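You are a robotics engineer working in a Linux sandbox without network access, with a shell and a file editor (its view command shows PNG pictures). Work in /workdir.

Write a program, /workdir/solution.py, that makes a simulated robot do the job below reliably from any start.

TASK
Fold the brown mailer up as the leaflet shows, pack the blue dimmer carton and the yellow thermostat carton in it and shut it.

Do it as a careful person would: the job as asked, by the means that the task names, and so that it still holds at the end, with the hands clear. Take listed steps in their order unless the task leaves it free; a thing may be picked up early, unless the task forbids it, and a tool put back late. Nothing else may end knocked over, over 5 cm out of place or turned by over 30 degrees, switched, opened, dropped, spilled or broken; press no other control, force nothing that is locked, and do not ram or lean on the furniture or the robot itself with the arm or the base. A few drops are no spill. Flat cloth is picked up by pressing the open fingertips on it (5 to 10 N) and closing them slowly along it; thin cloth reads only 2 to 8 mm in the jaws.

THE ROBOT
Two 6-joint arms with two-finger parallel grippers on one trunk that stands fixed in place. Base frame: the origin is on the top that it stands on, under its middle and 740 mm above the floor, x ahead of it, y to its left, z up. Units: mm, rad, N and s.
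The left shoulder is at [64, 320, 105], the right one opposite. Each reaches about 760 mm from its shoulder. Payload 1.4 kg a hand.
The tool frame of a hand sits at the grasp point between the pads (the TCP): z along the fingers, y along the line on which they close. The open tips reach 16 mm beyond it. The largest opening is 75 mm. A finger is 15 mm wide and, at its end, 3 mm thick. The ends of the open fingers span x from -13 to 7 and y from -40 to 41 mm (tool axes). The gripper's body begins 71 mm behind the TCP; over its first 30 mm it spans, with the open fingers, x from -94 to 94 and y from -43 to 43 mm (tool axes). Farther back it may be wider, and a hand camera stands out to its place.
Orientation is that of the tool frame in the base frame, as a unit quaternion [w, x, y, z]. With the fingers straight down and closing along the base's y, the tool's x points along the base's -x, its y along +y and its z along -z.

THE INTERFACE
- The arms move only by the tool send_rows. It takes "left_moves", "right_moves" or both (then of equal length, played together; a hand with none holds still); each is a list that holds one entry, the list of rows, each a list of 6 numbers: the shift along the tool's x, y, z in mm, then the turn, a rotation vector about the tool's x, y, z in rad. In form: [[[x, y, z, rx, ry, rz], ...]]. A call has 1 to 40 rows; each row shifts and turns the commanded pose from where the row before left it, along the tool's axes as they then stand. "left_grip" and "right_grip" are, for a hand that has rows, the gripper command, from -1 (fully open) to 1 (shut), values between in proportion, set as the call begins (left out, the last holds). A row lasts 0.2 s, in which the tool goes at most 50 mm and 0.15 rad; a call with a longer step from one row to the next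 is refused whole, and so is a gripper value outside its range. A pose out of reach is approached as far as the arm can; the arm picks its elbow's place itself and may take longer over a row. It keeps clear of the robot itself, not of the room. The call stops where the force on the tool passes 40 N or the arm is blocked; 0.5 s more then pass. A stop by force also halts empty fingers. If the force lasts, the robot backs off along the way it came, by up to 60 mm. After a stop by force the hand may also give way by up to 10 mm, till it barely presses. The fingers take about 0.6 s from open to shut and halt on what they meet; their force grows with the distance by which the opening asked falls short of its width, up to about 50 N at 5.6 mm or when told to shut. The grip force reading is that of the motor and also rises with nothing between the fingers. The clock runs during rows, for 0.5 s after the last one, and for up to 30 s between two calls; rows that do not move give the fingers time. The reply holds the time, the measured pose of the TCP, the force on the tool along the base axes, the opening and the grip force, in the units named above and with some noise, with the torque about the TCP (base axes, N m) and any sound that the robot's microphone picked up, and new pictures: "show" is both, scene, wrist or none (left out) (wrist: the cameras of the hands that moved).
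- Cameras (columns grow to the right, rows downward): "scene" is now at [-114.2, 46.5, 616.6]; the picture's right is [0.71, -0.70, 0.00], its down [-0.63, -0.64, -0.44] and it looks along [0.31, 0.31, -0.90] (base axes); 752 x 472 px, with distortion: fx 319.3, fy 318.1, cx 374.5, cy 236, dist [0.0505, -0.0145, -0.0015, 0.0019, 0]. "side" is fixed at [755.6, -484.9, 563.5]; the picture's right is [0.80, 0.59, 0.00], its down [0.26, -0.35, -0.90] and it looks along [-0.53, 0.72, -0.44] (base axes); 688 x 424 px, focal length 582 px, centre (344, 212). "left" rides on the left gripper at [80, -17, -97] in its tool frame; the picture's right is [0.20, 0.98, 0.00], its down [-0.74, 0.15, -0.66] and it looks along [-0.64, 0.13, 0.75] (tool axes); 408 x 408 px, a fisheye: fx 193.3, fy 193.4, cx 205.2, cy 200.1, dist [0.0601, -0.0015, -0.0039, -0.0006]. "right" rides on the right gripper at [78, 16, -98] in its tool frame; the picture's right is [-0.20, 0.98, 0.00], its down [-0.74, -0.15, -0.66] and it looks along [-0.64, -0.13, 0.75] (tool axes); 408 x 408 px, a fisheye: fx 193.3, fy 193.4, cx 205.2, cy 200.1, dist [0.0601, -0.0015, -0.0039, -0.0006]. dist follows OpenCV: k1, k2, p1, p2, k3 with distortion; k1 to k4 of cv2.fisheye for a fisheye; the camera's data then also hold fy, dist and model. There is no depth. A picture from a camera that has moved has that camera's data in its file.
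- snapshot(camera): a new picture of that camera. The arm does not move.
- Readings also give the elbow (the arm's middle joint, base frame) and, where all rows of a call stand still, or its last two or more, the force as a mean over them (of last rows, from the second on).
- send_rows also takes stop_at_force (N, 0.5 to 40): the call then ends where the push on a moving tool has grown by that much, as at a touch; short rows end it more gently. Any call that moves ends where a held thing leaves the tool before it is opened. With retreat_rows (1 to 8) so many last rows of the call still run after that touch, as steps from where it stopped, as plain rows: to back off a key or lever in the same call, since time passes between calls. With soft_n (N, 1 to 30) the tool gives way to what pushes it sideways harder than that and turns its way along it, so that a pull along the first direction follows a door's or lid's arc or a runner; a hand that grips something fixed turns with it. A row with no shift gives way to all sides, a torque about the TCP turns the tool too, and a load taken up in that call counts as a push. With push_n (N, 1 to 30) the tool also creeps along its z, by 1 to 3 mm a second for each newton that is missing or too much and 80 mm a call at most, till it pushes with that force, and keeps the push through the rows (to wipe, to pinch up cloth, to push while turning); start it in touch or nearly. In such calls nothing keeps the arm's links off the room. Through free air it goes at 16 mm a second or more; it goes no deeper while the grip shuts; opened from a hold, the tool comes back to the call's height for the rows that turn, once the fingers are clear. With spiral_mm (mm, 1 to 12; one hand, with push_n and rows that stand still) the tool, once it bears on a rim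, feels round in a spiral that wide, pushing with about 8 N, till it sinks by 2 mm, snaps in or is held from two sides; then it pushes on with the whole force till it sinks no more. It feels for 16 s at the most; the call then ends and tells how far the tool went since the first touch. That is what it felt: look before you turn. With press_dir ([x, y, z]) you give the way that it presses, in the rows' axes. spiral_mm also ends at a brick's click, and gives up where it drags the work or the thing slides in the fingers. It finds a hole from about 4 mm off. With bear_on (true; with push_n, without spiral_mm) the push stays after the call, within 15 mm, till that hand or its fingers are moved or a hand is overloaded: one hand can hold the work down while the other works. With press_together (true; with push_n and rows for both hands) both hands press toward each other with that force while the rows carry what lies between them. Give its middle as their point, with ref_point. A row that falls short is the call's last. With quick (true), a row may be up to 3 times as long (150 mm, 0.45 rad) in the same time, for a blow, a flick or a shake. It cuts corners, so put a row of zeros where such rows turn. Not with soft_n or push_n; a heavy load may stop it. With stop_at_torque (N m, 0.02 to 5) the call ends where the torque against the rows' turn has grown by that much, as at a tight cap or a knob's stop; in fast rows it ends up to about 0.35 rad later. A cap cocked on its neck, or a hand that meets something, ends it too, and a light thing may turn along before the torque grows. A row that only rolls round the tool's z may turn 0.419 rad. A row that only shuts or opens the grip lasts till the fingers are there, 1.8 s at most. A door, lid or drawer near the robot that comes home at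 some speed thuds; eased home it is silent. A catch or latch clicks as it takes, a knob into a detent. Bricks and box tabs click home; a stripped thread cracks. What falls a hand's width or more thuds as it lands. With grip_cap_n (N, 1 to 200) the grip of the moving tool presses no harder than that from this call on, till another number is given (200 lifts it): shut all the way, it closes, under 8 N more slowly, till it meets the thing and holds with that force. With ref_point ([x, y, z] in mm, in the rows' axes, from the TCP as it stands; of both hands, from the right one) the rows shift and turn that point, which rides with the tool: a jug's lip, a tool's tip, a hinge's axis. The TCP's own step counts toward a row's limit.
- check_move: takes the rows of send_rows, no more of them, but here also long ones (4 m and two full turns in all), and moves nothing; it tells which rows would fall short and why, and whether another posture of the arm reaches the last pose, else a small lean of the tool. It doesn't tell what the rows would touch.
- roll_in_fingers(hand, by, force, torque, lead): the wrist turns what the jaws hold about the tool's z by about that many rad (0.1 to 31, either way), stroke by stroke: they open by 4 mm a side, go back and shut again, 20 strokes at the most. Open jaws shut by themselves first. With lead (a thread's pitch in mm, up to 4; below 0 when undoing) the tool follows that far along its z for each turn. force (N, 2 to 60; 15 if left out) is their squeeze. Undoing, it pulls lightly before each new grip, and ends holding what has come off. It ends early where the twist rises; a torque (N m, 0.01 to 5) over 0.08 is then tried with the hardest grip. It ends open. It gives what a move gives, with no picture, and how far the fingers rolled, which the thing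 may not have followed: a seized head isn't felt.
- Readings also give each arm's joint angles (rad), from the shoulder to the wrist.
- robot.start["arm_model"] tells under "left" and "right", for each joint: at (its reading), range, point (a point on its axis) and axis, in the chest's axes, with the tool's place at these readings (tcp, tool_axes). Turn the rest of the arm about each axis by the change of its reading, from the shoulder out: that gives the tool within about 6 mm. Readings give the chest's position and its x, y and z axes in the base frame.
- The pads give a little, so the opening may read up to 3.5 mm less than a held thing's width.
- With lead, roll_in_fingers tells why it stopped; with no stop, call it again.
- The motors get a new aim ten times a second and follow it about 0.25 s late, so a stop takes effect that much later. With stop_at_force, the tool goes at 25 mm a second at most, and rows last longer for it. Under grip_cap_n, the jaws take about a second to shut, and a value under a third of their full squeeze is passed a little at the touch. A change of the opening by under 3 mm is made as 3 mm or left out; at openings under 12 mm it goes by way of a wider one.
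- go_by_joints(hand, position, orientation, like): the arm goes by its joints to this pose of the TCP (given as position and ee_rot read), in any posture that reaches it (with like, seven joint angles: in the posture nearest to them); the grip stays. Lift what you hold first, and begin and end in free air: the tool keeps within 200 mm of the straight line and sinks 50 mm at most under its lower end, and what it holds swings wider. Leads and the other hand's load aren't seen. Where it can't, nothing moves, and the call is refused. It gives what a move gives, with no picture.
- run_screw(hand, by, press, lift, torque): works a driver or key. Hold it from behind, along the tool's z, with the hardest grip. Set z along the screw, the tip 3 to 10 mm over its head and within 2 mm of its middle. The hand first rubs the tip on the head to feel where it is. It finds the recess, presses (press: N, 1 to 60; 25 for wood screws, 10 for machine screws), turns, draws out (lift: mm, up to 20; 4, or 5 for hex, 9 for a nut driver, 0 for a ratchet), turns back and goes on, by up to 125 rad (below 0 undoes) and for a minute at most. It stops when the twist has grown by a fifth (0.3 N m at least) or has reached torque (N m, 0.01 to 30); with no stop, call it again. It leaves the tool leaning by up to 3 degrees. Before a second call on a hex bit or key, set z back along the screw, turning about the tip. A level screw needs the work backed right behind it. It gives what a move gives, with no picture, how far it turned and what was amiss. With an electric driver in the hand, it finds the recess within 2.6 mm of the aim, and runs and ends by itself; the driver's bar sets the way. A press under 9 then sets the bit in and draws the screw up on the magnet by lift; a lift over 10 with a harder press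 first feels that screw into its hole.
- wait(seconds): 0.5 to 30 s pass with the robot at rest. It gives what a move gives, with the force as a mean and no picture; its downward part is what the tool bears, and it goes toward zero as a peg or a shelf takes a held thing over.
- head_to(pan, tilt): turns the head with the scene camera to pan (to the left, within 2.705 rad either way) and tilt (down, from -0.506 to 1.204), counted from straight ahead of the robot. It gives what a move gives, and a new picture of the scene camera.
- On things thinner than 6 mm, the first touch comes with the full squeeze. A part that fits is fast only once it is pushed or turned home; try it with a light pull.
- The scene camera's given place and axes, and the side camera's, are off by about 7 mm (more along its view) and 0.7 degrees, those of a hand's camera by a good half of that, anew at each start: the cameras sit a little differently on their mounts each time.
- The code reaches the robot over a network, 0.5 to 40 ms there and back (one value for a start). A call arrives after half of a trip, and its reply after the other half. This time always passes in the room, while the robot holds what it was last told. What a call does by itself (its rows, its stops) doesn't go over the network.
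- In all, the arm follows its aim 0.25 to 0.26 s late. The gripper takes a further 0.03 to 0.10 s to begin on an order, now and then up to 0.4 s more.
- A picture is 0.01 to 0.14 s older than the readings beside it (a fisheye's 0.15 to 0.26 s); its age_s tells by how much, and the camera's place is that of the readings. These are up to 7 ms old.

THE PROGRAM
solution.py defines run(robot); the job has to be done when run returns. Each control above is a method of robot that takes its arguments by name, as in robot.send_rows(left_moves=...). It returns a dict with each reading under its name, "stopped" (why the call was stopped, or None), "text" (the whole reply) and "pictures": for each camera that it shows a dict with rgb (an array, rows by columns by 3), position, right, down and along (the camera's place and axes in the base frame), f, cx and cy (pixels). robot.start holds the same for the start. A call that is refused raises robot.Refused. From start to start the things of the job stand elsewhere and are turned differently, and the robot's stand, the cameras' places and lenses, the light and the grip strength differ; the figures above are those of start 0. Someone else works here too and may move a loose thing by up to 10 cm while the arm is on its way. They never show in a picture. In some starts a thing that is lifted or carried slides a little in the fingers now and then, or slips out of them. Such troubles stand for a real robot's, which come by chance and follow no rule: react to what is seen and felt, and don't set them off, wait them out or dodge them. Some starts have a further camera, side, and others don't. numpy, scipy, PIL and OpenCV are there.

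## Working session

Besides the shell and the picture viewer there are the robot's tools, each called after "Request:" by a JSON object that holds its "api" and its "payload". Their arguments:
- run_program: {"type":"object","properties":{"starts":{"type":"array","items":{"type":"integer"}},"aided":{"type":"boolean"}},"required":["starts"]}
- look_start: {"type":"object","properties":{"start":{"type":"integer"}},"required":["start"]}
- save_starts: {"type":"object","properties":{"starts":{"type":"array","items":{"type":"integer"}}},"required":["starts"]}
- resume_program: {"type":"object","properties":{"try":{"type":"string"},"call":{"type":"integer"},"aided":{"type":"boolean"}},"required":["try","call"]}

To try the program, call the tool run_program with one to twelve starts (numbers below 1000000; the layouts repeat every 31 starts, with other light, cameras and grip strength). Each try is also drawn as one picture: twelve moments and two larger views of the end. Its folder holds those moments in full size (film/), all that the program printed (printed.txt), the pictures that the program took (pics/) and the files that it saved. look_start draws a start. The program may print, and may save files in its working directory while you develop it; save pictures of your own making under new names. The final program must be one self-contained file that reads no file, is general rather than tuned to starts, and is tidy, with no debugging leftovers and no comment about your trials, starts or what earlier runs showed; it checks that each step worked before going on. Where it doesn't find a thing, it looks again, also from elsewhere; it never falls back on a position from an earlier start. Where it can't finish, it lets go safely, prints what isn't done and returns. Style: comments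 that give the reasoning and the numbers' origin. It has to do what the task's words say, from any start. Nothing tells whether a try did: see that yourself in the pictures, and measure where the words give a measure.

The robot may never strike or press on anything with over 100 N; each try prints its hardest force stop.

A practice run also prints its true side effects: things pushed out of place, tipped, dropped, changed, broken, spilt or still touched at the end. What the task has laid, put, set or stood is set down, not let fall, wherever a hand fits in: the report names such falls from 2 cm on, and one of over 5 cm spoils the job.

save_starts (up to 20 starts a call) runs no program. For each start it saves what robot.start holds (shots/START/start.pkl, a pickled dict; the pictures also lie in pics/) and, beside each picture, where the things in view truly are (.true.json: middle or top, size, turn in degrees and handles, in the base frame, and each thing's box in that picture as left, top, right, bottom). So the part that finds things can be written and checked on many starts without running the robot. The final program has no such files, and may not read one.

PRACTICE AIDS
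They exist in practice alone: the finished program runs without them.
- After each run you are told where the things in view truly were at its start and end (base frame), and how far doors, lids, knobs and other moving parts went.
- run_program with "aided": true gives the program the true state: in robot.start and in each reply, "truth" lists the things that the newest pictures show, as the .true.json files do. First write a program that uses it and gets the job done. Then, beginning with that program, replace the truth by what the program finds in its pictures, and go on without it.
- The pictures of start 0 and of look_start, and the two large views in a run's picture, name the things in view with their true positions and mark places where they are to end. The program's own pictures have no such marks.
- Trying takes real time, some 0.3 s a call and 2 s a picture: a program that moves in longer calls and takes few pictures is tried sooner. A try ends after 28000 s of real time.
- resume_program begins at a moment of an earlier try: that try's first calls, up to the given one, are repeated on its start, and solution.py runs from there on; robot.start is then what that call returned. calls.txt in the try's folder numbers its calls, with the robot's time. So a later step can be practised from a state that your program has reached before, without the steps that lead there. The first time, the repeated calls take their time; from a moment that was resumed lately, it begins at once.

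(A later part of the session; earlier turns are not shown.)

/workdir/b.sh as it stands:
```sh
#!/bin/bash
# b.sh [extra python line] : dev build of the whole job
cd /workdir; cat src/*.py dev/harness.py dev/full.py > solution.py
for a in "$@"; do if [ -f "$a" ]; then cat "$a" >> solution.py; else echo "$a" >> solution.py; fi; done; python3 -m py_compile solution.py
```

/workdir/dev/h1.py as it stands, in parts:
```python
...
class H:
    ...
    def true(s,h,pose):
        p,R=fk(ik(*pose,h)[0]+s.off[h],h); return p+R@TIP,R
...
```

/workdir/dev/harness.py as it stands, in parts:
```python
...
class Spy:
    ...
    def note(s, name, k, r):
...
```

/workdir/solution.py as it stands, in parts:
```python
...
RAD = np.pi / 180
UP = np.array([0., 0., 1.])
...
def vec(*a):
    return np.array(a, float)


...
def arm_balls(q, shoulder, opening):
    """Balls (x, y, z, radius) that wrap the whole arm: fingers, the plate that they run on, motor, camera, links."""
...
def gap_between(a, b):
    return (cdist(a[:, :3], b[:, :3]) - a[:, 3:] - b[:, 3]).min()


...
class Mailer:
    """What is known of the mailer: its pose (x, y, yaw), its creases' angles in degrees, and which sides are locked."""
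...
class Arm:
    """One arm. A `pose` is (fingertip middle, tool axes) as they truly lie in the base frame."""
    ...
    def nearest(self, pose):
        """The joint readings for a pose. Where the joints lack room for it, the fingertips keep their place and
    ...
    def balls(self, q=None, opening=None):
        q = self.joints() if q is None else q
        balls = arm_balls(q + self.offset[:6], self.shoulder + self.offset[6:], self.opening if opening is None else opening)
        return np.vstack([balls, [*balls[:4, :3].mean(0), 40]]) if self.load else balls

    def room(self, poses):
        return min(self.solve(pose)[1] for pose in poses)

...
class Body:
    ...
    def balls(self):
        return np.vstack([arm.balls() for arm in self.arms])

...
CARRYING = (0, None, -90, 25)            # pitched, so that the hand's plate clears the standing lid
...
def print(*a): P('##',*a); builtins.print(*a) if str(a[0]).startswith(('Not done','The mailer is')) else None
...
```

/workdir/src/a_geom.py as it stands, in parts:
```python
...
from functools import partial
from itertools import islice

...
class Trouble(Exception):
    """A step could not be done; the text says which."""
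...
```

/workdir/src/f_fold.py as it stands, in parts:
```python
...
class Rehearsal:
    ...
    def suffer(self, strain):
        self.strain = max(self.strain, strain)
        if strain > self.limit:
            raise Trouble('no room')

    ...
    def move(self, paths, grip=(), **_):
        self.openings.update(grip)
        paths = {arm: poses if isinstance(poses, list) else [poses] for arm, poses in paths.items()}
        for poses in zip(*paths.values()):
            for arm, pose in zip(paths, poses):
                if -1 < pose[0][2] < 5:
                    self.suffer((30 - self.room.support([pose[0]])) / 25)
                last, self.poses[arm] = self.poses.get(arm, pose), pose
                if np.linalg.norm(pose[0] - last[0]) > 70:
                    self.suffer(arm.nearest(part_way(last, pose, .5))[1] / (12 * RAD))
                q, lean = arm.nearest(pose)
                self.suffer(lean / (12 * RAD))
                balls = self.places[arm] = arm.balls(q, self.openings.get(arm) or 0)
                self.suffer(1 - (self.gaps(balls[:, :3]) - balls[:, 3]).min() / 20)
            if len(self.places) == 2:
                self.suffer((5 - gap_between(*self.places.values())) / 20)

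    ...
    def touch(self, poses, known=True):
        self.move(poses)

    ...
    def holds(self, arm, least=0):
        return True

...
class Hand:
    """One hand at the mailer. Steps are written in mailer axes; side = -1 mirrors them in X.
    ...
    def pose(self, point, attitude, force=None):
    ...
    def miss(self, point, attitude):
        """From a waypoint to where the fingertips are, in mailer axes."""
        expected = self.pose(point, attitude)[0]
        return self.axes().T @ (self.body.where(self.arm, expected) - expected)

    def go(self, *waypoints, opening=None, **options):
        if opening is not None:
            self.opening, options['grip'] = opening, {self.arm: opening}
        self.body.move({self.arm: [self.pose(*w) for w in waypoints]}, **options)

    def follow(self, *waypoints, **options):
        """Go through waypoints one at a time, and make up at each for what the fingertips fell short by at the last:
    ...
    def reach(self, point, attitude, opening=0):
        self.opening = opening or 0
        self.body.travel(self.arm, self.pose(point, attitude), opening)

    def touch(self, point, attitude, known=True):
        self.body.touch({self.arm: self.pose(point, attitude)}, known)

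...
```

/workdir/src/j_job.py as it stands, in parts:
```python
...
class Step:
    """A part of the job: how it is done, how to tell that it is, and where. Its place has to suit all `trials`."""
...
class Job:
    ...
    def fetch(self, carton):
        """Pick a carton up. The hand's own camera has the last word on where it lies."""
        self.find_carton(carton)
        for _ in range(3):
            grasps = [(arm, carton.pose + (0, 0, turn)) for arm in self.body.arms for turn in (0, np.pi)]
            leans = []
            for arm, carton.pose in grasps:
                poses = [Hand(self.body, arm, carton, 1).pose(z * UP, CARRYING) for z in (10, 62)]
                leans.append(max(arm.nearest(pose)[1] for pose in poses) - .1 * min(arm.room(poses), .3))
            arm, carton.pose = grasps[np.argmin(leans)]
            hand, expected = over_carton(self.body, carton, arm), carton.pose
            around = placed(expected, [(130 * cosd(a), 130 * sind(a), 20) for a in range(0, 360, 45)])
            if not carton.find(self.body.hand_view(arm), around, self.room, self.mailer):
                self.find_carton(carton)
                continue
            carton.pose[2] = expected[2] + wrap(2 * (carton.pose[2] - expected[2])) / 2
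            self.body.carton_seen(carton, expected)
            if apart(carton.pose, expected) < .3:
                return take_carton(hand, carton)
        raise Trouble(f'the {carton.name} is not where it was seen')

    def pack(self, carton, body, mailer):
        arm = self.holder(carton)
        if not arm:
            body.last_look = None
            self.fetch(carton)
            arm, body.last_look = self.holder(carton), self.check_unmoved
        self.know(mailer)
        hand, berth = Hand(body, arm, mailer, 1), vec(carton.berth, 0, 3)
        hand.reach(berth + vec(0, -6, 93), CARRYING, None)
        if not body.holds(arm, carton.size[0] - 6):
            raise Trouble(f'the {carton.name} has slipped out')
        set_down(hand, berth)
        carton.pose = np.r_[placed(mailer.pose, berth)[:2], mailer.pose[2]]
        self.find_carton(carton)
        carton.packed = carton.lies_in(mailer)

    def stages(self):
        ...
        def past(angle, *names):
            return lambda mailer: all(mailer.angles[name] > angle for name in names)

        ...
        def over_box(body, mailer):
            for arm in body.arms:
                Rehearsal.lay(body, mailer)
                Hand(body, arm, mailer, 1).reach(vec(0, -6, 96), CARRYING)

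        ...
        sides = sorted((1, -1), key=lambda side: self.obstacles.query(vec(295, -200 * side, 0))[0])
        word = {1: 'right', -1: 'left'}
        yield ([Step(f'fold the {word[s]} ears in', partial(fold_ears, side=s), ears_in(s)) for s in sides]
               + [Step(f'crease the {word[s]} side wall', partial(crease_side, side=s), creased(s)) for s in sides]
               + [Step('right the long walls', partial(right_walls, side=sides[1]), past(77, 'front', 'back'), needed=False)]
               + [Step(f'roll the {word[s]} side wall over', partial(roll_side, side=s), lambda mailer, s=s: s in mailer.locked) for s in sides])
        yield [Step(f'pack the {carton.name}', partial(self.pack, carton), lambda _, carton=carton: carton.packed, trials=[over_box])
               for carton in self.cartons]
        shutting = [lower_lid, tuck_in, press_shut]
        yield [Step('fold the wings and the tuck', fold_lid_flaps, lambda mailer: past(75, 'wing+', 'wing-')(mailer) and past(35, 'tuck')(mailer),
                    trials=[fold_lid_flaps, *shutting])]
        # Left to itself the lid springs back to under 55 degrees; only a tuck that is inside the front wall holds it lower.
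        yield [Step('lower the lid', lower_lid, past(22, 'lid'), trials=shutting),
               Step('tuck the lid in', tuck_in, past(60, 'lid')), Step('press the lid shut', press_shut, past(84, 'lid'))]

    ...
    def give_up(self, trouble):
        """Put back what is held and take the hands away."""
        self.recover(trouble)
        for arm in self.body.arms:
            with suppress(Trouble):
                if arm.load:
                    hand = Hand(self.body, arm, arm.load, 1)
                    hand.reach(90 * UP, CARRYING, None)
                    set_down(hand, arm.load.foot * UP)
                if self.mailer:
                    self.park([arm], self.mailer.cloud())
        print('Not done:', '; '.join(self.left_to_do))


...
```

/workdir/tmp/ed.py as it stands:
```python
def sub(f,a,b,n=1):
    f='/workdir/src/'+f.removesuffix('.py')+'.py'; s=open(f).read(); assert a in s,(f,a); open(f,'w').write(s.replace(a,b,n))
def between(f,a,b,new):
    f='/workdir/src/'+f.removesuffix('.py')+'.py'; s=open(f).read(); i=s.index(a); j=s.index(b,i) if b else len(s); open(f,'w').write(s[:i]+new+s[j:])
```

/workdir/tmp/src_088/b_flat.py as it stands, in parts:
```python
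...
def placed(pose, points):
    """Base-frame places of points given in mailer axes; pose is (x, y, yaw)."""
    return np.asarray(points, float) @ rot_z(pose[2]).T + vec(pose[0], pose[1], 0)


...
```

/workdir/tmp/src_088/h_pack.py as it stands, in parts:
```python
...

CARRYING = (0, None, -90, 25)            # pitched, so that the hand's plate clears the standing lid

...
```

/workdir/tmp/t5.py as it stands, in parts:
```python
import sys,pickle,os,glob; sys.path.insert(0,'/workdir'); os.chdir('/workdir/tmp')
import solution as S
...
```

```bash
cd /workdir; python3 - <<'E'
import sys; sys.path.insert(0,'/workdir/tmp')
from ed import *
sub('f_fold.py','''                balls = self.places[arm] = arm.balls(q, self.openings.get(arm) or 0)
''','''                balls, self.places[arm] = arm.balls(q, self.openings.get(arm) or 0), arm_balls(q, arm.shoulder, self.openings.get(arm) or 0)
''')
sub('f_fold.py','''            if len(self.places) == 2:
                self.suffer((5 - gap_between(*self.places.values())) / 20)''','''            if len(self.places) == 2:                                     # the robot refuses by where it reads its arms to be
                self.suffer((8 - gap_between(*self.places.values())) / 16)''')
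E
./b.sh; export OMP_NUM_THREADS=1 OPENBLAS_NUM_THREADS=1; cd tmp; python3 - <<'E'
import sys,pickle,json,glob,os; sys.path.insert(0,'/workdir')
from solution import *
import builtins; print=builtins.print
st=pickle.load(open('../shots/0/start.pkl','rb')); arms=[Arm(n,st) for n in('left','right')]
for s in range(31):
    T={t['name']:t for t in json.load(open(f'../shots/{s}/pics/000_scene.true.json'))['things']}
    out=[]
    for name in('blue dimmer carton','yellow thermostat carton'):
        if name not in T: out.append('-'); continue
        t=T[name]; res=[]
        for arm in arms:
            for turn in(0,np.pi):
                m=Mailer(vec(*t['centre'][:2],(t['yaw']+90)*RAD+turn))
                poses=[Hand(None,arm,m,1).pose(z*UP,CARRYING) for z in(-5,10,62)]
                res.append((max(arm.nearest(p)[1] for p in poses)/RAD,arm.room(poses),arm.name[0]))
        res.sort(key=lambda r:(r[0],-r[1])); out.append(f"{t['centre'][:2]} "+' '.join(f'{a}{l:.0f}/{r:.2f}' for l,r,a in res[:2]))
    print(s,*out,sep='  |  ')
E
```

```text
0  |  [198.0, 539.0] l0/0.56 l17/-0.35  |  [213.0, 451.0] l0/0.14 linf/-0.61
1  |  [233.0, 598.0] l0/0.38 l0/0.22  |  [177.0, 527.0] l0/0.42 l0/0.13
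2  |  [310.0, -353.0] r0/0.10 rinf/-1.00  |  [282.0, -438.0] r0/0.16 rinf/-0.89
3  |  [177.0, 238.0] r1/0.00 l17/-0.32  |  [267.0, 244.0] l0/0.38 l3/-0.04
4  |  [276.0, 244.0] l0/0.27 r13/-0.57  |  [200.0, 197.0] r0/0.12 l14/-0.14
5  |  [249.0, 595.0] l0/0.53 l5/-0.07  |  [173.0, 546.0] l0/0.60 l11/-0.23
6  |  [164.0, 552.0] l0/0.18 linf/-1.02  |  [78.0, 579.0] l0/0.25 linf/-0.88
7  |  [264.0, 589.0] l0/0.53 l5/-0.08  |  [186.0, 544.0] l0/0.60 l12/-0.24
8  |  [252.0, 468.0] l0/0.10 linf/-0.99  |  [185.0, 528.0] l0/0.15 linf/-0.90
9  |  [89.0, 546.0] l0/0.52 l6/-0.12  |  [116.0, 460.0] l0/0.17 l15/-0.36
10  |  [28.0, 545.0] l0/0.15 linf/-0.78  |  [106.0, 589.0] l0/0.51 linf/-0.53
11  |  [122.0, 601.0] l0/0.36 l0/0.29  |  [98.0, 514.0] l0/0.34 l0/0.21
12  |  [252.0, 165.0] l0/0.45 r0/0.25  |  [218.0, 248.0] l0/0.05 r10/-0.42
13  |  [277.0, 197.0] l0/0.42 r0/0.10  |  [189.0, 216.0] r0/0.20 l0/0.08
14  |  [-5.0, 542.0] l0/0.13 linf/-0.85  |  [84.0, 539.0] l0/0.02 linf/-1.03
15  |  [385.0, 104.0] r0/0.32 l0/0.29  |  [458.0, 52.0] r0/0.19 l0/0.02
16  |  [99.0, 649.0] l0/0.69 linf/-0.41  |  [155.0, 578.0] l0/0.46 linf/-0.61
17  |  [159.0, 570.0] l0/0.42 linf/-0.63  |  [215.0, 500.0] l0/0.13 linf/-0.89
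18  |  [192.0, 568.0] l0/0.32 linf/-0.99  |  [117.0, 618.0] l0/0.52 linf/-0.76
19  |  [168.0, 557.0] l0/0.54 l6/-0.10  |  [171.0, 467.0] l0/0.31 l14/-0.32
20  |  [138.0, 589.0] l0/0.31 linf/-1.04  |  [224.0, 561.0] l0/0.39 linf/-0.88
21  |  [136.0, 603.0] l0/0.53 l4/-0.06  |  [150.0, 514.0] l0/0.47 l11/-0.24
22  |  [244.0, -169.0] l13/-0.18 r14/-0.04  |  [290.0, -246.0] r0/0.07 l23/-0.96
23  |  [240.0, 269.0] r24/-1.03 r27/-1.14  |  [220.0, 181.0] l5/-0.03 r13/-0.32
24  |  [185.0, 575.0] l0/0.36 l0/0.29  |  [226.0, 655.0] l0/0.26 l0/0.20
25  |  [104.0, 461.0] l21/-0.22 linf/-0.87  |  [14.0, 459.0] l23/-0.23 linf/-0.89
26  |  [260.0, 544.0] l0/0.40 linf/-1.02  |  [196.0, 606.0] l0/0.55 linf/-0.80
27  |  [287.0, 223.0] l0/0.44 r8/-0.33  |  [202.0, 194.0] r0/0.24 l2/0.01
28  |  [173.0, 569.0] l0/0.62 l13/-0.26  |  [249.0, 617.0] l0/0.53 l6/-0.10
29  |  [208.0, 576.0] l0/0.58 l8/-0.15  |  [208.0, 486.0] l0/0.42 l16/-0.34
30  |  [289.0, 195.0] l0/0.33 l0/0.32  |  [207.0, 234.0] l0/0.13 l0/0.13
```

```bash
cd /workdir; export OMP_NUM_THREADS=1 OPENBLAS_NUM_THREADS=1; cat src/b4_room.py | sed -n 60,125p; cd tmp; python3 - <<'E'
import sys,pickle,json,glob,os; sys.path.insert(0,'/workdir')
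from solution import *
import builtins; print=builtins.print
st=pickle.load(open('../shots/0/start.pkl','rb')); arms=[Arm(n,st) for n in('left','right')]
rng=np.random.default_rng(0)
def best(pose,pitches):
    res=[]
    for arm in arms:
        for turn in(0,np.pi):
            for pitch in pitches:
                m=Mailer(pose+(0,0,turn))
                poses=[Hand(None,arm,m,1).pose(z*UP,(0,None,-90,pitch)) for z in(0,62)]
                l=max(arm.nearest(p)[1] for p in poses)/RAD; res.append((l+.3*(25-pitch),l,arm.room(poses),arm.name[0],pitch))
    return min(res)
for s in (3,14,22,23,25,4,12,13,27,10,8,2):
    T={t['name']:t for t in json.load(open(f'../shots/{s}/pics/000_scene.true.json'))['things']}
    out=[]
    for name in('blue dimmer carton','yellow thermostat carton'):
        t=T[name]; pose=vec(*t['centre'][:2],(t['yaw']+90)*RAD); b=best(pose,(25,12,0,-10))
        mv=[best(pose+(*(rng.normal(size=2)*35),0),(25,12,0,-10)) for _ in range(10)]
        out.append(f"{t['centre'][:2]} {b[3]}{b[1]:.0f}/{b[2]:.2f} p{b[4]}  moved: "+' '.join(f'{m[1]:.0f}p{m[4]}' for m in mv))
    print(s,*out,sep='  |  ')
E
```

```text
        return min(cv2.pointPolygonTest(self.outline, (float(x), float(y)), True) for x, y, _ in points)

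    def on_board(self, point):
        return any(cv2.pointPolygonTest(cv2.convexHull(np.float32(patch[:, :2])), tuple(map(float, point[:2])), True) > 0
                   for patch in self.patches)


def find_blank(views):
    """The flat blank, from the picture that shows it best."""
    found = []
    for view in views:
        blank = Mailer((200, 0, 0))
        Sighting(view, blank.cloud(), 420, 6).shift(blank, range(0, 360, 4))
        sighting = Sighting(view, blank.cloud(), 50, 2)
        sighting.refine(blank, {}, (4, 3, 2, 1.5))
        doubt, shown = sighting.doubt(blank)
        found.append((shown - 5 * doubt, blank))
    score, blank = max(found, key=lambda pair: pair[0])
    return blank if score > .4 else None


class Carton:
    """A carton: its size as it lies (across, along, high), its pose with Y along it, and the height that it lies at."""

    def __init__(self, colour, name, size, berth):
        self.colour, self.name, self.berth = colour, f'{colour} {name} carton', berth
        self.flat = self.size = vec(*size)
        self.pose, self.foot, self.packed = None, 0, False

    def cloud(self):
        box = np.mgrid[-.5:.5:4j, -.5:.5:5j, 0:1:2j].reshape(3, -1).T
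        return np.zeros((0, 3)) if self.pose is None else placed(self.pose, box * self.size + self.foot * UP)

    def lies_in(self, mailer):
        return self.pose is not None and (abs(within(mailer.pose, self.pose * (1, 1, 0))[:2]) < (68, 36)).all()

    def find(self, view, area, room, mailer):
        """Look for the carton within an area, and tell whether it was found."""
        front_wall = placed(mailer.pose, [on_panel(mailer.angles, 'front', x, y) for x, y in PANELS['front'][3]])
        plan = Plan(view, area, 0, 4, 20)
        for patch in patches(plan.filled(getattr(plan, self.colour), 12) & plan.covered(area), 35)[:3]:
            middle = plan.points[patch].mean(0)
            near = Plan(view, [middle], 90, 1, 20)
            # The print is white, and in places runs nearly from edge to edge.
            mask = near.covered(*(near.points[part] for part in patches(near.filled(getattr(near, self.colour), 8), 300)[:1]))
            known = near.seen & (mask | ~(near.behind(view.balls) | near.covered(front_wall)))
            foot = 3 if (abs(within(mailer.pose, middle)[:2]) < (93, 59)).all() else 8 * room.on_board(middle)
            fits = []
            for size in (self.flat, self.flat[::-1]):             # it may have been knocked on to its side
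                corners = np.mgrid[-.5:.5:2j, -.5:.5:2j, 0:1:2j].reshape(3, -1).T * size + foot * UP

                def wrong(x):
                    drawn = near.covered(placed((x[0], x[1], x[2] / 40), corners))
                    return ((drawn != mask) & known).sum() / drawn.sum() + .25 * (drawn & ~known).sum() / drawn.sum()

                x = min((vec(*middle[:2], yaw * 40) for yaw in np.arange(0, np.pi, .2)), key=wrong)
                fit = minimize(wrong, x, method='Nelder-Mead', options={'initial_simplex': x + np.eye(4, 3) * 8, 'xatol': .3})
                fits.append((fit.fun + .06 * len(fits), fit.x / (1, 1, 40), size))
            misfit, pose, size = min(fits, key=lambda fit: fit[0])
            if misfit < .3:
                self.pose, self.size, self.foot = pose, size, foot
                return True
        return False
3  |  [177.0, 238.0] r1/0.00 p25  moved: 0p25 0p25 2p25 0p25 0p25 0p25 0p25 0p25 0p25 8p25  |  [267.0, 244.0] l0/0.38 p25  moved: 0p25 0p25 0p25 0p25 0p25 0p25 0p25 0p25 0p25 0p25
14  |  [-5.0, 542.0] l0/0.14 p25  moved: 0p25 0p25 0p25 0p25 0p25 3p12 0p25 0p25 0p25 0p25  |  [84.0, 539.0] l0/0.03 p25  moved: 0p0 0p25 0p12 0p25 0p-10 0p25 4p25 1p25 0p25 0p25
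22  |  [244.0, -169.0] r0/0.05 p12  moved: 2p12 1p0 0p25 0p25 0p25 0p25 7p25 0p25 2p12 9p25  |  [290.0, -246.0] r0/0.07 p25  moved: 0p25 0p25 0p25 0p12 2p-10 0p12 0p25 0p25 0p25 0p25
23  |  [240.0, 269.0] l0/0.08 p-10  moved: 0p0 0p0 0p-10 25p25 0p-10 11p-10 0p0 0p-10 0p25 29p25  |  [220.0, 181.0] l5/-0.02 p25  moved: 0p0 3p12 0p25 1p25 12p25 7p25 0p25 0p25 2p25 0p25
25  |  [104.0, 461.0] l0/0.03 p-10  moved: 0p-10 5p-10 0p25 13p-10 0p25 6p25 7p25 0p-10 0p0 5p-10  |  [14.0, 459.0] l0/0.02 p-10  moved: 9p-10 6p-10 0p0 0p12 7p-10 0p25 5p-10 0p12 5p25 0p0
4  |  [276.0, 244.0] l0/0.28 p25  moved: 0p25 0p25 0p25 0p25 0p25 0p25 0p25 0p25 0p25 0p25  |  [200.0, 197.0] r0/0.12 p25  moved: 0p25 1p25 6p25 0p25 0p25 0p25 0p25 0p25 0p25 0p25
12  |  [252.0, 165.0] r0/0.25 p25  moved: 0p25 0p25 0p25 0p25 0p25 0p25 0p25 0p25 0p25 0p25  |  [218.0, 248.0] l0/0.05 p25  moved: 0p25 0p12 8p25 0p25 3p25 0p25 0p25 2p12 0p25 19p25
13  |  [277.0, 197.0] l0/0.09 p25  moved: 0p25 0p25 0p25 0p25 0p25 0p25 0p25 0p25 0p25 0p25  |  [189.0, 216.0] l0/0.08 p25  moved: 0p25 0p25 0p25 0p25 0p25 0p25 0p25 0p25 0p25 0p25
27  |  [287.0, 223.0] l0/0.44 p25  moved: 0p25 0p25 0p25 0p25 0p25 0p25 0p25 0p25 0p25 0p25  |  [202.0, 194.0] r0/0.24 p25  moved: 0p25 0p25 0p25 0p25 0p25 6p25 0p25 0p25 0p25 0p25
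10  |  [28.0, 545.0] l0/0.16 p25  moved: 0p25 0p25 0p12 0p25 0p25 0p25 0p25 0p25 0p25 0p25  |  [106.0, 589.0] l0/0.51 p25  moved: 0p25 0p25 0p25 0p25 0p25 0p25 0p25 0p25 0p25 0p25
8  |  [252.0, 468.0] l0/0.11 p25  moved: 0p25 0p25 0p25 0p25 0p25 0p25 3p25 0p25 0p25 0p25  |  [185.0, 528.0] l0/0.16 p25  moved: 0p25 0p25 0p25 0p25 0p25 0p25 0p25 0p25 0p25 0p25
2  |  [310.0, -353.0] r0/0.11 p25  moved: 0p25 0p25 0p25 2p25 0p25 0p25 0p25 0p25 0p12 0p25  |  [282.0, -438.0] r0/0.17 p25  moved: 0p25 0p0 0p25 0p25 0p25 0p25 0p12 0p25 0p25 4p25
```

```bash
cd /workdir; python3 - <<'E'
import sys; sys.path.insert(0,'/workdir/tmp')
from ed import *
between('h_pack.py','CARRYING =',None,'''PACKING = (0, None, -90, 25)             # pitched, so that the hand's plate clears the standing lid


def choose_grasp(body, carton):
    """The hand that takes a carton. Close to a shoulder its camera leaves no room to pitch it as for packing; the carton
    is then carried aslant, and swivels level between the pads as it is set down."""
    options = []
    for arm, turn, pitch in product(body.arms, (0, np.pi), (25, 12, 0, -12)):
        carton.pose, attitude = carton.pose + (0, 0, np.pi), (0, None, -90, pitch)
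        poses = [Hand(body, arm, carton, 1).pose(z * UP, attitude) for z in (0, 62)]
        cost = max(arm.nearest(pose)[1] for pose in poses) - .3 * pitch * RAD - .1 * min(arm.room(poses), .3)
        options.append((cost, arm, carton.pose, attitude))
    _, arm, carton.pose, carton.grasp = min(options, key=lambda option: option[0])
    return Hand(body, arm, carton, 1)


def take_carton(hand, carton):
    """Grip a carton across its width, 2 mm over what it stands on; that is felt, since it tells how low to set it down."""
    body, low, grasp = hand.body, vec(0, 0, carton.foot + 3), carton.grasp
    hand.follow((low + 42 * UP, grasp), step=15)
    body.touch({hand.arm: hand.pose(low, grasp)}, known=False)
    low = low + hand.miss(low, grasp)[2] * UP
    body.note('landed')
    if low[2] > carton.foot + 15:
        raise Trouble(f'the fingers came down on the {carton.name}')
    hand.go((low + 2 * UP, grasp), rest=0)
    hand.go((low + 2 * UP, grasp), opening=0, rest=7, grip_cap_n=25)
    body.note('gripped')
    if not body.holds(hand.arm, carton.size[0] - 6):
        raise Trouble(f'the fingers missed the {carton.name}')
    hand.arm.load = carton
    hand.go((vec(0, 0, 92 if carton.foot == 3 else 55), grasp), step=15)


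def set_down(hand, point, attitude):
    """Lower the hand's carton till it stands at a point, and let go of it."""
    body, carton, low = hand.body, hand.arm.load, point + 5 * UP
    lag = hand.follow((low + 76 * UP, attitude), (low + 28 * UP, attitude), step=15) * (1, 1, 0)
    hand.go((low + lag - 5 * UP, attitude), step=6, rest=3)
    body.note('set')
    if hand.miss(low, attitude)[2] > 11:
        hand.go((low + 85 * UP, attitude), step=15)
        raise Trouble(f'the {carton.name} does not go down')
    hand.go((low + lag - 2 * UP, attitude), opening=carton.size[0] + 9, rest=4, grip_cap_n=200)
    hand.arm.load = None
    hand.go((low + vec(0, -8, 88), attitude), step=18)
''')
sub('h_pack.py','''    for arm, turn, pitch in product(body.arms, (0, np.pi), (25, 12, 0, -12)):
        carton.pose, attitude = carton.pose + (0, 0, np.pi), (0, None, -90, pitch)
''','''    for arm, carton.pose, pitch in product(body.arms, (carton.pose, carton.pose + (0, 0, np.pi)), (25, 12, 0, -12)):
        attitude = (0, None, -90, pitch)
''')
between('j_job.py','            grasps = [(arm','            around = placed(expected','''            hand = choose_grasp(self.body, carton)
            arm, expected = hand.arm, carton.pose
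            hand.reach(vec(0, 0, 92 if carton.foot == 3 else 62), carton.grasp, min(carton.size[0] + 26, 75))
''')
sub('j_job.py','hand.reach(berth + vec(0, -6, 93), CARRYING, None)','hand.reach(berth + vec(0, -6, 95), PACKING, None)')
sub('j_job.py','set_down(hand, berth)','set_down(hand, berth, PACKING)')
sub('j_job.py','reach(vec(0, -6, 96), CARRYING)','reach(vec(0, -6, 98), PACKING)')
sub('j_job.py','hand.reach(90 * UP, CARRYING, None)','hand.reach(90 * UP, arm.load.grasp, None)')
sub('j_job.py','set_down(hand, arm.load.foot * UP)','set_down(hand, arm.load.foot * UP, arm.load.grasp)')
sub('b4_room.py','self.pose, self.foot, self.packed = None, 0, False','self.pose, self.foot, self.grasp, self.packed = None, 0, None, False')
sub('a_geom.py','from itertools import islice','from itertools import islice, product')
E
grep -n "CARRYING\|over_carton" src/*.py; ./b.sh; export OMP_NUM_THREADS=1 OPENBLAS_NUM_THREADS=1;  time W=1 python3 tmp/dry.py 25 23 0 7 14 22 | grep -v "ideal\|^The mailer\|variant\|carry to\|why (0\.[0-5]\|^wall\|stroke from" | uniq -c | cut -c5-150
```

```text
  1 ######## 25
  1    plan raise the back wall: here inf -> [270.  35. -16.] 0.36 cpu2
  1    plan fold the left ears in: here inf -> [280. -20. -90.] 0.36 cpu6
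  1    plan fold the right ears in: here inf -> [280.  40. -80.] 0.49 cpu7
  1    plan crease the left side wall: here inf -> [295.   0. -90.] 0.33 cpu8
  1    plan pack the blue dimmer carton: here 1.45 -> [250.   0. -90.] 0.44 cpu11
  1    plan fold the wings and the tuck: here inf -> [265.  40. -80.] 1.17 cpu21
  1       why (0.96, 'move', 'lean / (12 * RAD))', 'left', 'fold_wings', 1845, '[240. 163. 140.]')
  1    plan lower the lid: here 0.91 -> [235.  40. -90.] 0.48 cpu23
  1 ## The mailer is folded, packed and shut.
  1 calls 398 t 918.8000000000005 cpu 24 03:11:21
  1 ######## 23
  1    plan raise the back wall: here inf -> [345. -15. 196.] 0.90 cpu19
  1       why (0.74, 'move', '(30 - self.room.suppor', 'right', 'raise_back_wall', 1470, '[390. -98.   4.]')
  1    plan raise the back wall: here 0.64 cpu22
  1    plan fold the left ears in: here inf -> [ 340.  -20. -100.] 0.51 cpu24
  1    plan fold the right ears in: here 0.51 cpu25
  1    plan crease the left side wall: here 0.51 cpu26
  1    plan crease the right side wall: here 0.51 cpu26
  1    plan roll the left side wall over: here 0.51 cpu27
  1    plan roll the right side wall over: here 0.51 -> [295.   0. -90.] 0.33 cpu28
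  1    plan fold the wings and the tuck: here 0.58 cpu30
  1 ## The mailer is folded, packed and shut.
  1 calls 375 t 856.1 cpu 31 03:11:28
  1 ######## 0
  1    plan raise the back wall: here inf -> [255.  55. -16.] 0.59 cpu28
  1    plan raise the back wall: here 0.59 cpu33
  1    plan fold the left ears in: here inf -> [280. -20. -90.] 0.38 cpu35
  1    plan fold the right ears in: here inf -> [280.  40. -80.] 0.54 cpu36
  1    plan crease the left side wall: here inf -> [280.   0. -90.] 0.37 cpu37
  1    plan roll the left side wall over: here 0.73 -> [280. -40. -90.] 0.41 cpu39
  1    plan roll the right side wall over: here 0.74 -> [280.  40. -90.] 0.42 cpu41
  1    plan pack the blue dimmer carton: here 1.58 -> [235. -20. -90.] 0.47 cpu42
  1    plan fold the wings and the tuck: here inf -> [250.  20. -80.] 0.97 cpu49
  1       why (0.77, 'move', '1 - (self.gaps(balls[:', 'right', 'tuck_in', 1907, '[202. -32. 121.]')
  1    plan lower the lid: here 0.97 -> [220.  40. -90.] 0.51 cpu51
  1 ## The mailer is folded, packed and shut.
  1 calls 425 t 971.0999999999995 cpu 28 03:11:50
  1 ######## 7
  1    plan raise the back wall: here inf -> [285.  15. -16.] 0.30 cpu33
  1    plan fold the left ears in: here inf -> [310.   0. -90.] 0.34 cpu37
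  1 ## The mailer is folded, packed and shut.
  1 calls 361 t 839.3000000000001 cpu 13 03:11:41
  1 ######## 14
  1    plan raise the back wall: here inf -> [285.  15. -16.] 0.30 cpu46
  1    plan fold the right ears in: here inf -> [310.   0. -70.] 0.50 cpu50
  1    plan fold the left ears in: here 0.50 -> [310.   0. -90.] 0.34 cpu52
  1    plan pack the blue dimmer carton: here 1.45 -> [265.   0. -90.] 0.38 cpu56
  1    plan fold the wings and the tuck: here inf -> [310.  60. -80.] 1.61 cpu73
  1       why (1.38, 'lay', '(45 - self.room.suppor', '', 'strain', 2092, '')
  1    plan lower the lid: here 1.61 -> [265. 100. -90.] 0.56 cpu77
  1 ## The mailer is folded, packed and shut.
  1 calls 392 t 891.4 cpu 35 03:12:16
  1 ######## 22
  1    plan raise the back wall: here inf -> [240.  95.  -6.] 1.65 cpu76
  1       why (1.32, 'move', '1 - (self.gaps(balls[:', 'right', 'raise_back_wall', 1503, '[257. -19. -35.]')
  1    plan raise the back wall: here 1.73 cpu97
  1       why (1.41, 'move', '1 - (self.gaps(balls[:', 'right', 'raise_back_wall', 1503, '[251. -17. -36.]')
  1    plan raise the front wall: here 0.83 cpu98
  1    plan fold the right ears in: here inf -> [ 340.  180. -110.] 0.93 cpu103
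  1    plan fold the left ears in: here inf -> [ 340.  140. -100.] 1.04 cpu113
  1    plan crease the right side wall: here 1.49 -> [355. 140. -90.] 0.69 cpu115
  1    plan crease the left side wall: here 0.68 -> [295.  80. -90.] 0.50 cpu116
  1    plan roll the right side wall over: here 1.60 -> [325.  80. -80.] 0.60 cpu118
  1    plan roll the left side wall over: here 0.75 -> [295.  40. -90.] 0.40 cpu119
  1    plan fold the wings and the tuck: here inf -> [340.  40. -90.] 0.49 cpu123
  1 ## The mailer is folded, packed and shut.
  1 calls 401 t 902.6999999999996 cpu 72 03:13:04
real	2m7.872s
user	3m22.551s
sys	0m1.380s
```

```bash
cd /workdir; python3 - <<'E'
import sys; sys.path.insert(0,'/workdir/tmp')
from ed import *
sub('j_job.py','''        shutting = [lower_lid, tuck_in, press_shut]
        yield [Step('fold the wings and the tuck', fold_lid_flaps, lambda mailer: past(75, 'wing+', 'wing-')(mailer) and past(35, 'tuck')(mailer),
                    trials=[fold_lid_flaps, *shutting])]
''','''        yield [Step('fold the wings and the tuck', fold_lid_flaps, lambda mailer: past(75, 'wing+', 'wing-')(mailer) and past(35, 'tuck')(mailer))]
''')
sub('j_job.py',"past(22, 'lid'), trials=shutting)","past(22, 'lid'), trials=[lower_lid, tuck_in, press_shut])")
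E
./b.sh; export OMP_NUM_THREADS=1 OPENBLAS_NUM_THREADS=1;  time W=1 python3 tmp/dry.py 25 14 0 11 | grep -v "ideal\|^The mailer\|variant\|why (0\.[0-5]\|^wall\|stroke from" | uniq -c | cut -c5-150 | grep -A8 "###\|wings" | grep -v "ears\|crease\|raise"
```

```text
  1 ######## 25
  1    carry to [280. -20. -90.] left -1 45
  1    carry to [280.  40. -80.] left -1 45
  1    carry to [295.   0. -90.] left -1 45
  1    plan pack the blue dimmer carton: here 1.45 -> [250.   0. -90.] 0.44 cpu12
--
  1    plan fold the wings and the tuck: here inf -> [280. -20. -90.] 1.14 cpu22
  1       why (1.07, 'lay', '(45 - self.room.suppor', '', 'strain', 2092, '')
  1    carry to [280. -20. -90.] left -1 45
  1    plan lower the lid: here 1.69 -> [235.  40. -90.] 0.48 cpu23
  1    carry to [235.  40. -90.] left -1 45
  1 ## The mailer is folded, packed and shut.
  1 calls 398 t 914.2000000000003 cpu 25 03:13:47
  1 ######## 14
  1    carry to [310.   0. -70.] left -1 45
  1    carry to [310.   0. -90.] left -1 45
  1    plan pack the blue dimmer carton: here 1.45 -> [265.   0. -90.] 0.38 cpu12
  1    carry to [265.   0. -90.] left -1 45
  1    plan fold the wings and the tuck: here inf -> [310.  40. -80.] 1.57 cpu28
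  1       why (1.38, 'lay', '(45 - self.room.suppor', '', 'strain', 2092, '')
  1    carry to [310.  40. -80.] left -1 45
  1    plan lower the lid: here 1.72 -> [265. 100. -90.] 0.56 cpu32
  1    carry to [265. 100. -90.] left -1 45
  1 ## The mailer is folded, packed and shut.
  1 calls 392 t 891.4 cpu 34 03:13:57
  1 ######## 0
  1    carry to [280. -20. -90.] left -1 45
  1    carry to [280.  40. -80.] left -1 45
  1    carry to [280.   0. -90.] left -1 45
--
  1    plan fold the wings and the tuck: here inf -> [250.  20. -80.] 0.97 cpu51
  1       why (0.76, 'move', 'lean / (12 * RAD))', 'left', 'fold_wings', 1845, '[234. 169. 135.]')
  1    carry to [250.  20. -80.] left -1 45
  1    plan lower the lid: here 0.97 -> [220.  40. -90.] 0.51 cpu53
  1    carry to [220.  40. -90.] left -1 45
  1 ## The mailer is folded, packed and shut.
  1 calls 425 t 971.0999999999995 cpu 30 03:14:18
  1 ######## 11
  1    carry to [295.  40. -70.] left -1 45
  1    carry to [295. -40. -90.] left -1 45
  1    carry to [295.   0. -90.] left -1 45
  1    plan pack the blue dimmer carton: here 1.41 -> [250.   0. -90.] 0.41 cpu46
--
  1    plan fold the wings and the tuck: here inf -> [280.  40. -80.] 1.25 cpu57
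  1       why (1.06, 'move', '1 - (self.gaps(balls[:', 'right', 'fold_wings', 1845, '[299. -84. 140.]')
  1    carry to [280.  40. -80.] left -1 45
  1    plan lower the lid: here 1.35 -> [250.  80. -90.] 0.53 cpu60
  1    carry to [250.  80. -90.] left -1 45
  1 ## The mailer is folded, packed and shut.
  1 calls 397 t 905.9000000000002 cpu 28 03:14:25
real	1m2.944s
user	1m55.740s
sys	0m0.759s
```

Request:
{"api": "run_program", "payload": {"starts": [31,39,42,56,34,35,5,38,23,14,46,2], "aided": true}}

```text
start 31: the program ran to its end; ended at 1516 s after 1990 calls; force stops 0; side effects: none; picture: runs/091_start31/film.png
truly, at the start (base frame, mm): brown mailer middle [206.0, 159.0, 2.0], turned 79.0 degrees; blue dimmer carton middle [198.0, 539.0, 19.0], turned -170.0 degrees; brown mailer inside top [202.0, 159.0, 3.0], turned 79.0 degrees; yellow thermostat carton middle [213.0, 451.0, 17.0], turned -170.0 degrees; order board middle [205.0, 497.0, 4.0], turned -170.0 degrees; brown mailer right inner wall middle [244.0, 349.0, 2.0], turned to 0.0 degrees (shut 90.0, open 0.0); brown mailer right lid wing middle [50.0, 298.0, 2.0], turned to 0.0 degrees (shut 90.0, open 0.0); brown mailer right back ear middle [141.0, 290.0, 2.0], turned to 0.0 degrees (shut 90.0, open 0.0); brown mailer right wall top middle [238.0, 315.0, 2.0], turned to 0.0 degrees (shut 90.0, open 0.0); brown mailer left front ear middle [270.0, 27.0, 2.0], turned to -0.0 degrees (shut 90.0, open 0.0); brown mailer left inner wall middle [167.0, -32.0, 2.0], turned to 0.0 degrees (shut 90.0, open 0.0); brown mailer right outer wall middle [231.0, 281.0, 2.0], turned to -0.0 degrees (shut 90.0, open 0.0); brown mailer left wall top middle [174.0, 2.0, 2.0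], turned to 0.0 degrees (shut 90.0, open 0.0); brown mailer left outer wall middle [181.0, 36.0, 2.0], turned to -0.0 degrees (shut 90.0, open 0.0); brown mailer right front ear middle [316.0, 255.0, 2.0], turned to -0.0 degrees (shut 90.0, open 0.0); brown mailer lid middle [30.0, 194.0, 2.0], turned to -0.0 degrees (shut 90.0, open 0.0)
truly, at the end (base frame, mm): brown mailer middle [241.0, 75.0, 2.0], turned 35.0 degrees; blue dimmer carton middle [198.0, 539.0, 19.0], turned -170.0 degrees; brown mailer inside top [238.0, 78.0, 3.0], turned 35.0 degrees; yellow thermostat carton middle [213.0, 451.0, 17.0], turned -170.0 degrees; brown mailer front wall middle [293.0, 2.0, 2.0], turned to 0.0 degrees (shut 90.0, open 0.0); brown mailer right front ear middle [387.0, 70.0, 2.0], turned to 0.1 degrees (shut 90.0, open 0.0); brown mailer left front ear middle [198.0, -65.0, 2.0], turned to -0.0 degrees (shut 90.0, open 0.0); brown mailer right outer wall middle [342.0, 148.0, 2.0], turned to -0.0 degrees (shut 90.0, open 0.0); brown mailer right wall top middle [371.0, 168.0, 2.0], turned to 0.0 degrees (shut 90.0, open 0.0); brown mailer left outer wall middle [139.0, 3.0, 2.0], turned to 0.1 degrees (shut 90.0, open 0.0); brown mailer left wall top middle [110.0, -17.0, 2.0], turned to -0.0 degrees (shut 90.0, open 0.0); brown mailer right inner wall middle [399.0, 188.0, 2.0], turned to 0.0 degrees (shut 90.0, open 0.0); brown mailer left inner wall middle [82.0, -37.0, 2.0], turned to -0.0 degrees (shut 90.0, open 0.0); brown mailer back wall middle [188.0, 149.0, 2.0], turned to 0.0 degrees (shut 90.0, open 0.0); brown mailer right back ear middle [283.0, 215.0, 2.0], turned to 0.0 degrees (shut 90.0, open 0.0); brown mailer left back ear middle [94.0, 80.0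, 2.0], turned to 0.1 degrees (shut 90.0, open 0.0)
truly, parts that move: brown mailer right inner wall turns from 90 (shut) to 0 (open) degrees: 0 at the start, 0 to 0 on the way, 0 at the end; brown mailer right lid wing turns from 90 (shut) to 0 (open) degrees: 0 at the start, 0 to 0 on the way, 0 at the end; brown mailer right back ear turns from 90 (shut) to 0 (open) degrees: 0 at the start, 0 to 0 on the way, 0 at the end; brown mailer right wall top turns from 90 (shut) to 0 (open) degrees: 0 at the start, 0 to 0 on the way, 0 at the end; brown mailer left front ear turns from 90 (shut) to 0 (open) degrees: -0 at the start, -0.1 to -0 on the way, -0 at the end; brown mailer left inner wall turns from 90 (shut) to 0 (open) degrees: 0 at the start, 0 to 0 on the way, -0 at the end; brown mailer right outer wall turns from 90 (shut) to 0 (open) degrees: -0 at the start, -0 to -0 on the way, -0 at the end; brown mailer left wall top turns from 90 (shut) to 0 (open) degrees: 0 at the start, 0 to 0 on the way, -0 at the end

start 39: the program ran to its end; ended at 1023 s after 452 calls; force stops 4, the hardest at 40 N; side effects: none; picture: runs/091_start39/film.png
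truly, at the start (base frame, mm): brown mailer middle [219.0, 135.0, 2.0], turned 94.0 degrees; blue dimmer carton middle [252.0, 468.0, 19.0], turned 48.0 degrees; brown mailer inside top [215.0, 135.0, 3.0], turned 94.0 degrees; yellow thermostat carton middle [185.0, 528.0, 17.0], turned 48.0 degrees; order board middle [220.0, 497.0, 4.0], turned 48.0 degrees; brown mailer left inner wall middle [233.0, -59.0, 2.0], turned to 0.0 degrees (shut 90.0, open 0.0); brown mailer left wall top middle [230.0, -25.0, 2.0], turned to 0.0 degrees (shut 90.0, open 0.0); brown mailer left front ear middle [316.0, 25.0, 2.0], turned to -0.0 degrees (shut 90.0, open 0.0); brown mailer left outer wall middle [228.0, 10.0, 2.0], turned to -0.0 degrees (shut 90.0, open 0.0); brown mailer right inner wall middle [205.0, 328.0, 2.0], turned to 0.0 degrees (shut 90.0, open 0.0); brown mailer right wall top middle [207.0, 294.0, 2.0], turned to 0.0 degrees (shut 90.0, open 0.0); brown mailer left back ear middle [138.0, 12.0, 2.0], turned to 0.0 degrees (shut 90.0, open 0.0); brown mailer right back ear middle [122.0, 244.0, 2.0], turned to 0.0 degrees (shut 90.0, open 0.0); brown mailer right outer wall middle [210.0, 259.0, 2.0], turned to -0.0 degrees (shut 90.0, open 0.0)
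truly, at the end (base frame, mm): brown mailer middle [324.0, 35.0, 2.0], turned -91.0 degrees; blue dimmer carton middle [252.0, 468.0, 19.0], turned 48.0 degrees; brown mailer inside top [328.0, 35.0, 3.0], turned -91.0 degrees; yellow thermostat carton middle [185.0, 528.0, 17.0], turned 48.0 degrees; order board middle [220.0, 497.0, 4.0], turned 48.0 degrees; brown mailer left wall top middle [326.0, 170.0, 53.0], turned to 32.1 degrees (shut 90.0, open 0.0); brown mailer left inner wall middle [326.0, 141.0, 68.0], turned to 76.7 degrees (shut 90.0, open 0.0); brown mailer left outer wall middle [326.0, 149.0, 26.0], turned to 49.9 degrees (shut 90.0, open 0.0); brown mailer left front ear middle [288.0, 124.0, 35.0], turned to 93.4 degrees (shut 90.0, open 0.0); brown mailer right inner wall middle [320.0, -130.0, 41.0], turned to 77.3 degrees (shut 90.0, open 0.0); brown mailer left lid wing middle [384.0, 139.0, 123.0], turned to 6.2 degrees (shut 90.0, open 0.0); brown mailer left back ear middle [359.0, 126.0, 32.0], turned to 85.9 degrees (shut 90.0, open 0.0); brown mailer right wall top middle [320.0, -124.0, 10.0], turned to 1.2 degrees (shut 90.0, open 0.0); brown mailer right outer wall middle [321.0, -90.0, 5.0], turned to 6.8 degrees (shut 90.0, open 0.0); brown mailer right front ear middle [284.0, -56.0, 35.0], turned to 85.7 degrees (shut 90.0, open 0.0); brown mailer right lid wing middle [382.0, -71.0, 123.0], turned to 0.6 degrees (shut 90.0, open 0.0)
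truly, parts that move: brown mailer left inner wall turns from 90 (shut) to 0 (open) degrees: 0 at the start, 0 to 134.3 on the way, 76.7 at the end; brown mailer left wall top turns from 90 (shut) to 0 (open) degrees: 0 at the start, -1.1 to 60.2 on the way, 32.1 at the end; brown mailer left front ear turns from 90 (shut) to 0 (open) degrees: -0 at the start, -27.9 to 166.9 on the way, 93.4 at the end; brown mailer left outer wall turns from 90 (shut) to 0 (open) degrees: -0 at the start, -0.1 to 90.5 on the way, 49.9 at the end; brown mailer right inner wall turns from 90 (shut) to 0 (open) degrees: 0 at the start, -0.1 to 137 on the way, 77.3 at the end; brown mailer right wall top turns from 90 (shut) to 0 (open) degrees: 0 at the start, -1.5 to 13.4 on the way, 1.2 at the end; brown mailer left back ear turns from 90 (shut) to 0 (open) degrees: 0 at the start, -74.1 to 142.1 on the way, 85.9 at the end; brown mailer right back ear turns from 90 (shut) to 0 (open) degrees: 0 at the start, -74.1 to 142.9 on the way, 80.6 at the end
Not done: roll the left side wall over; roll the right side wall over; pack the blue dimmer carton; pack the yellow thermostat carton; fold the wings and the tuck; lower the lid; tuck the lid in; press the lid shut

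start 42: the program ran to its end; ended at 1050 s after 456 calls; force stops 2, the hardest at 40 N; side effects: none; picture: runs/091_start42/film.png
truly, at the start (base frame, mm): brown mailer middle [239.0, 215.0, 2.0], turned 95.0 degrees; blue dimmer carton middle [122.0, 601.0, 19.0], turned 165.0 degrees; brown mailer inside top [235.0, 215.0, 3.0], turned 95.0 degrees; yellow thermostat carton middle [98.0, 514.0, 17.0], turned 165.0 degrees; brown mailer right front ear middle [318.0, 338.0, 2.0], turned to -0.0 degrees (shut 90.0, open 0.0); brown mailer front wall middle [329.0, 223.0, 2.0], turned to 0.0 degrees (shut 90.0, open 0.0); brown mailer right outer wall middle [228.0, 340.0, 2.0], turned to -0.0 degrees (shut 90.0, open 0.0); brown mailer right wall top middle [225.0, 374.0, 2.0], turned to 0.0 degrees (shut 90.0, open 0.0); brown mailer left front ear middle [338.0, 107.0, 2.0], turned to -0.0 degrees (shut 90.0, open 0.0); brown mailer right inner wall middle [222.0, 408.0, 2.0], turned to 0.0 degrees (shut 90.0, open 0.0); brown mailer left outer wall middle [249.0, 90.0, 2.0], turned to -0.0 degrees (shut 90.0, open 0.0); brown mailer right back ear middle [140.0, 323.0, 2.0], turned to 0.0 degrees (shut 90.0, open 0.0); brown mailer back wall middle [148.0, 207.0, 2.0], turned to -0.0 degrees (shut 90.0, open 0.0); brown mailer left wall top middle [252.0, 56.0, 2.0], turned to 0.0 degrees (shut 90.0, open 0.0); brown mailer left inner wall middle [255.0, 22.0, 2.0], turned to 0.0 degrees (shut 90.0, open 0.0); brown mailer left back ear middle [160.0, 92.0, 2.0], turned to 0.0 degrees (shut 90.0, open 0.0)
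truly, at the end (base frame, mm): brown mailer middle [306.0, -43.0, 2.0], turned -88.0 degrees; blue dimmer carton middle [122.0, 601.0, 19.0], turned 165.0 degrees; brown mailer inside top [310.0, -43.0, 3.0], turned -88.0 degrees; yellow thermostat carton middle [98.0, 514.0, 17.0], turned 165.0 degrees; order board middle [110.0, 559.0, 4.0], turned 165.0 degrees; brown mailer right wall top middle [310.0, -178.0, 52.0], turned to 33.1 degrees (shut 90.0, open 0.0); brown mailer right inner wall middle [309.0, -149.0, 67.0], turned to 77.6 degrees (shut 90.0, open 0.0); brown mailer right outer wall middle [309.0, -157.0, 25.0], turned to 48.8 degrees (shut 90.0, open 0.0); brown mailer right front ear middle [277.0, -134.0, 31.0], turned to 88.7 degrees (shut 90.0, open 0.0); brown mailer right lid wing middle [368.0, -146.0, 123.0], turned to -1.4 degrees (shut 90.0, open 0.0); brown mailer left inner wall middle [301.0, 116.0, 47.0], turned to 21.0 degrees (shut 90.0, open 0.0); brown mailer right back ear middle [341.0, -133.0, 31.0], turned to 87.5 degrees (shut 90.0, open 0.0); brown mailer left wall top middle [301.0, 114.0, 13.0], turned to 61.7 degrees (shut 90.0, open 0.0); brown mailer left outer wall middle [302.0, 82.0, 5.0], turned to 7.1 degrees (shut 90.0, open 0.0); brown mailer left lid wing middle [361.0, 64.0, 123.0], turned to -0.2 degrees (shut 90.0, open 0.0); brown mailer left front ear middle [271.0, 49.0, 31.0], turned to 83.5 degrees (shut 90.0, open 0.0)
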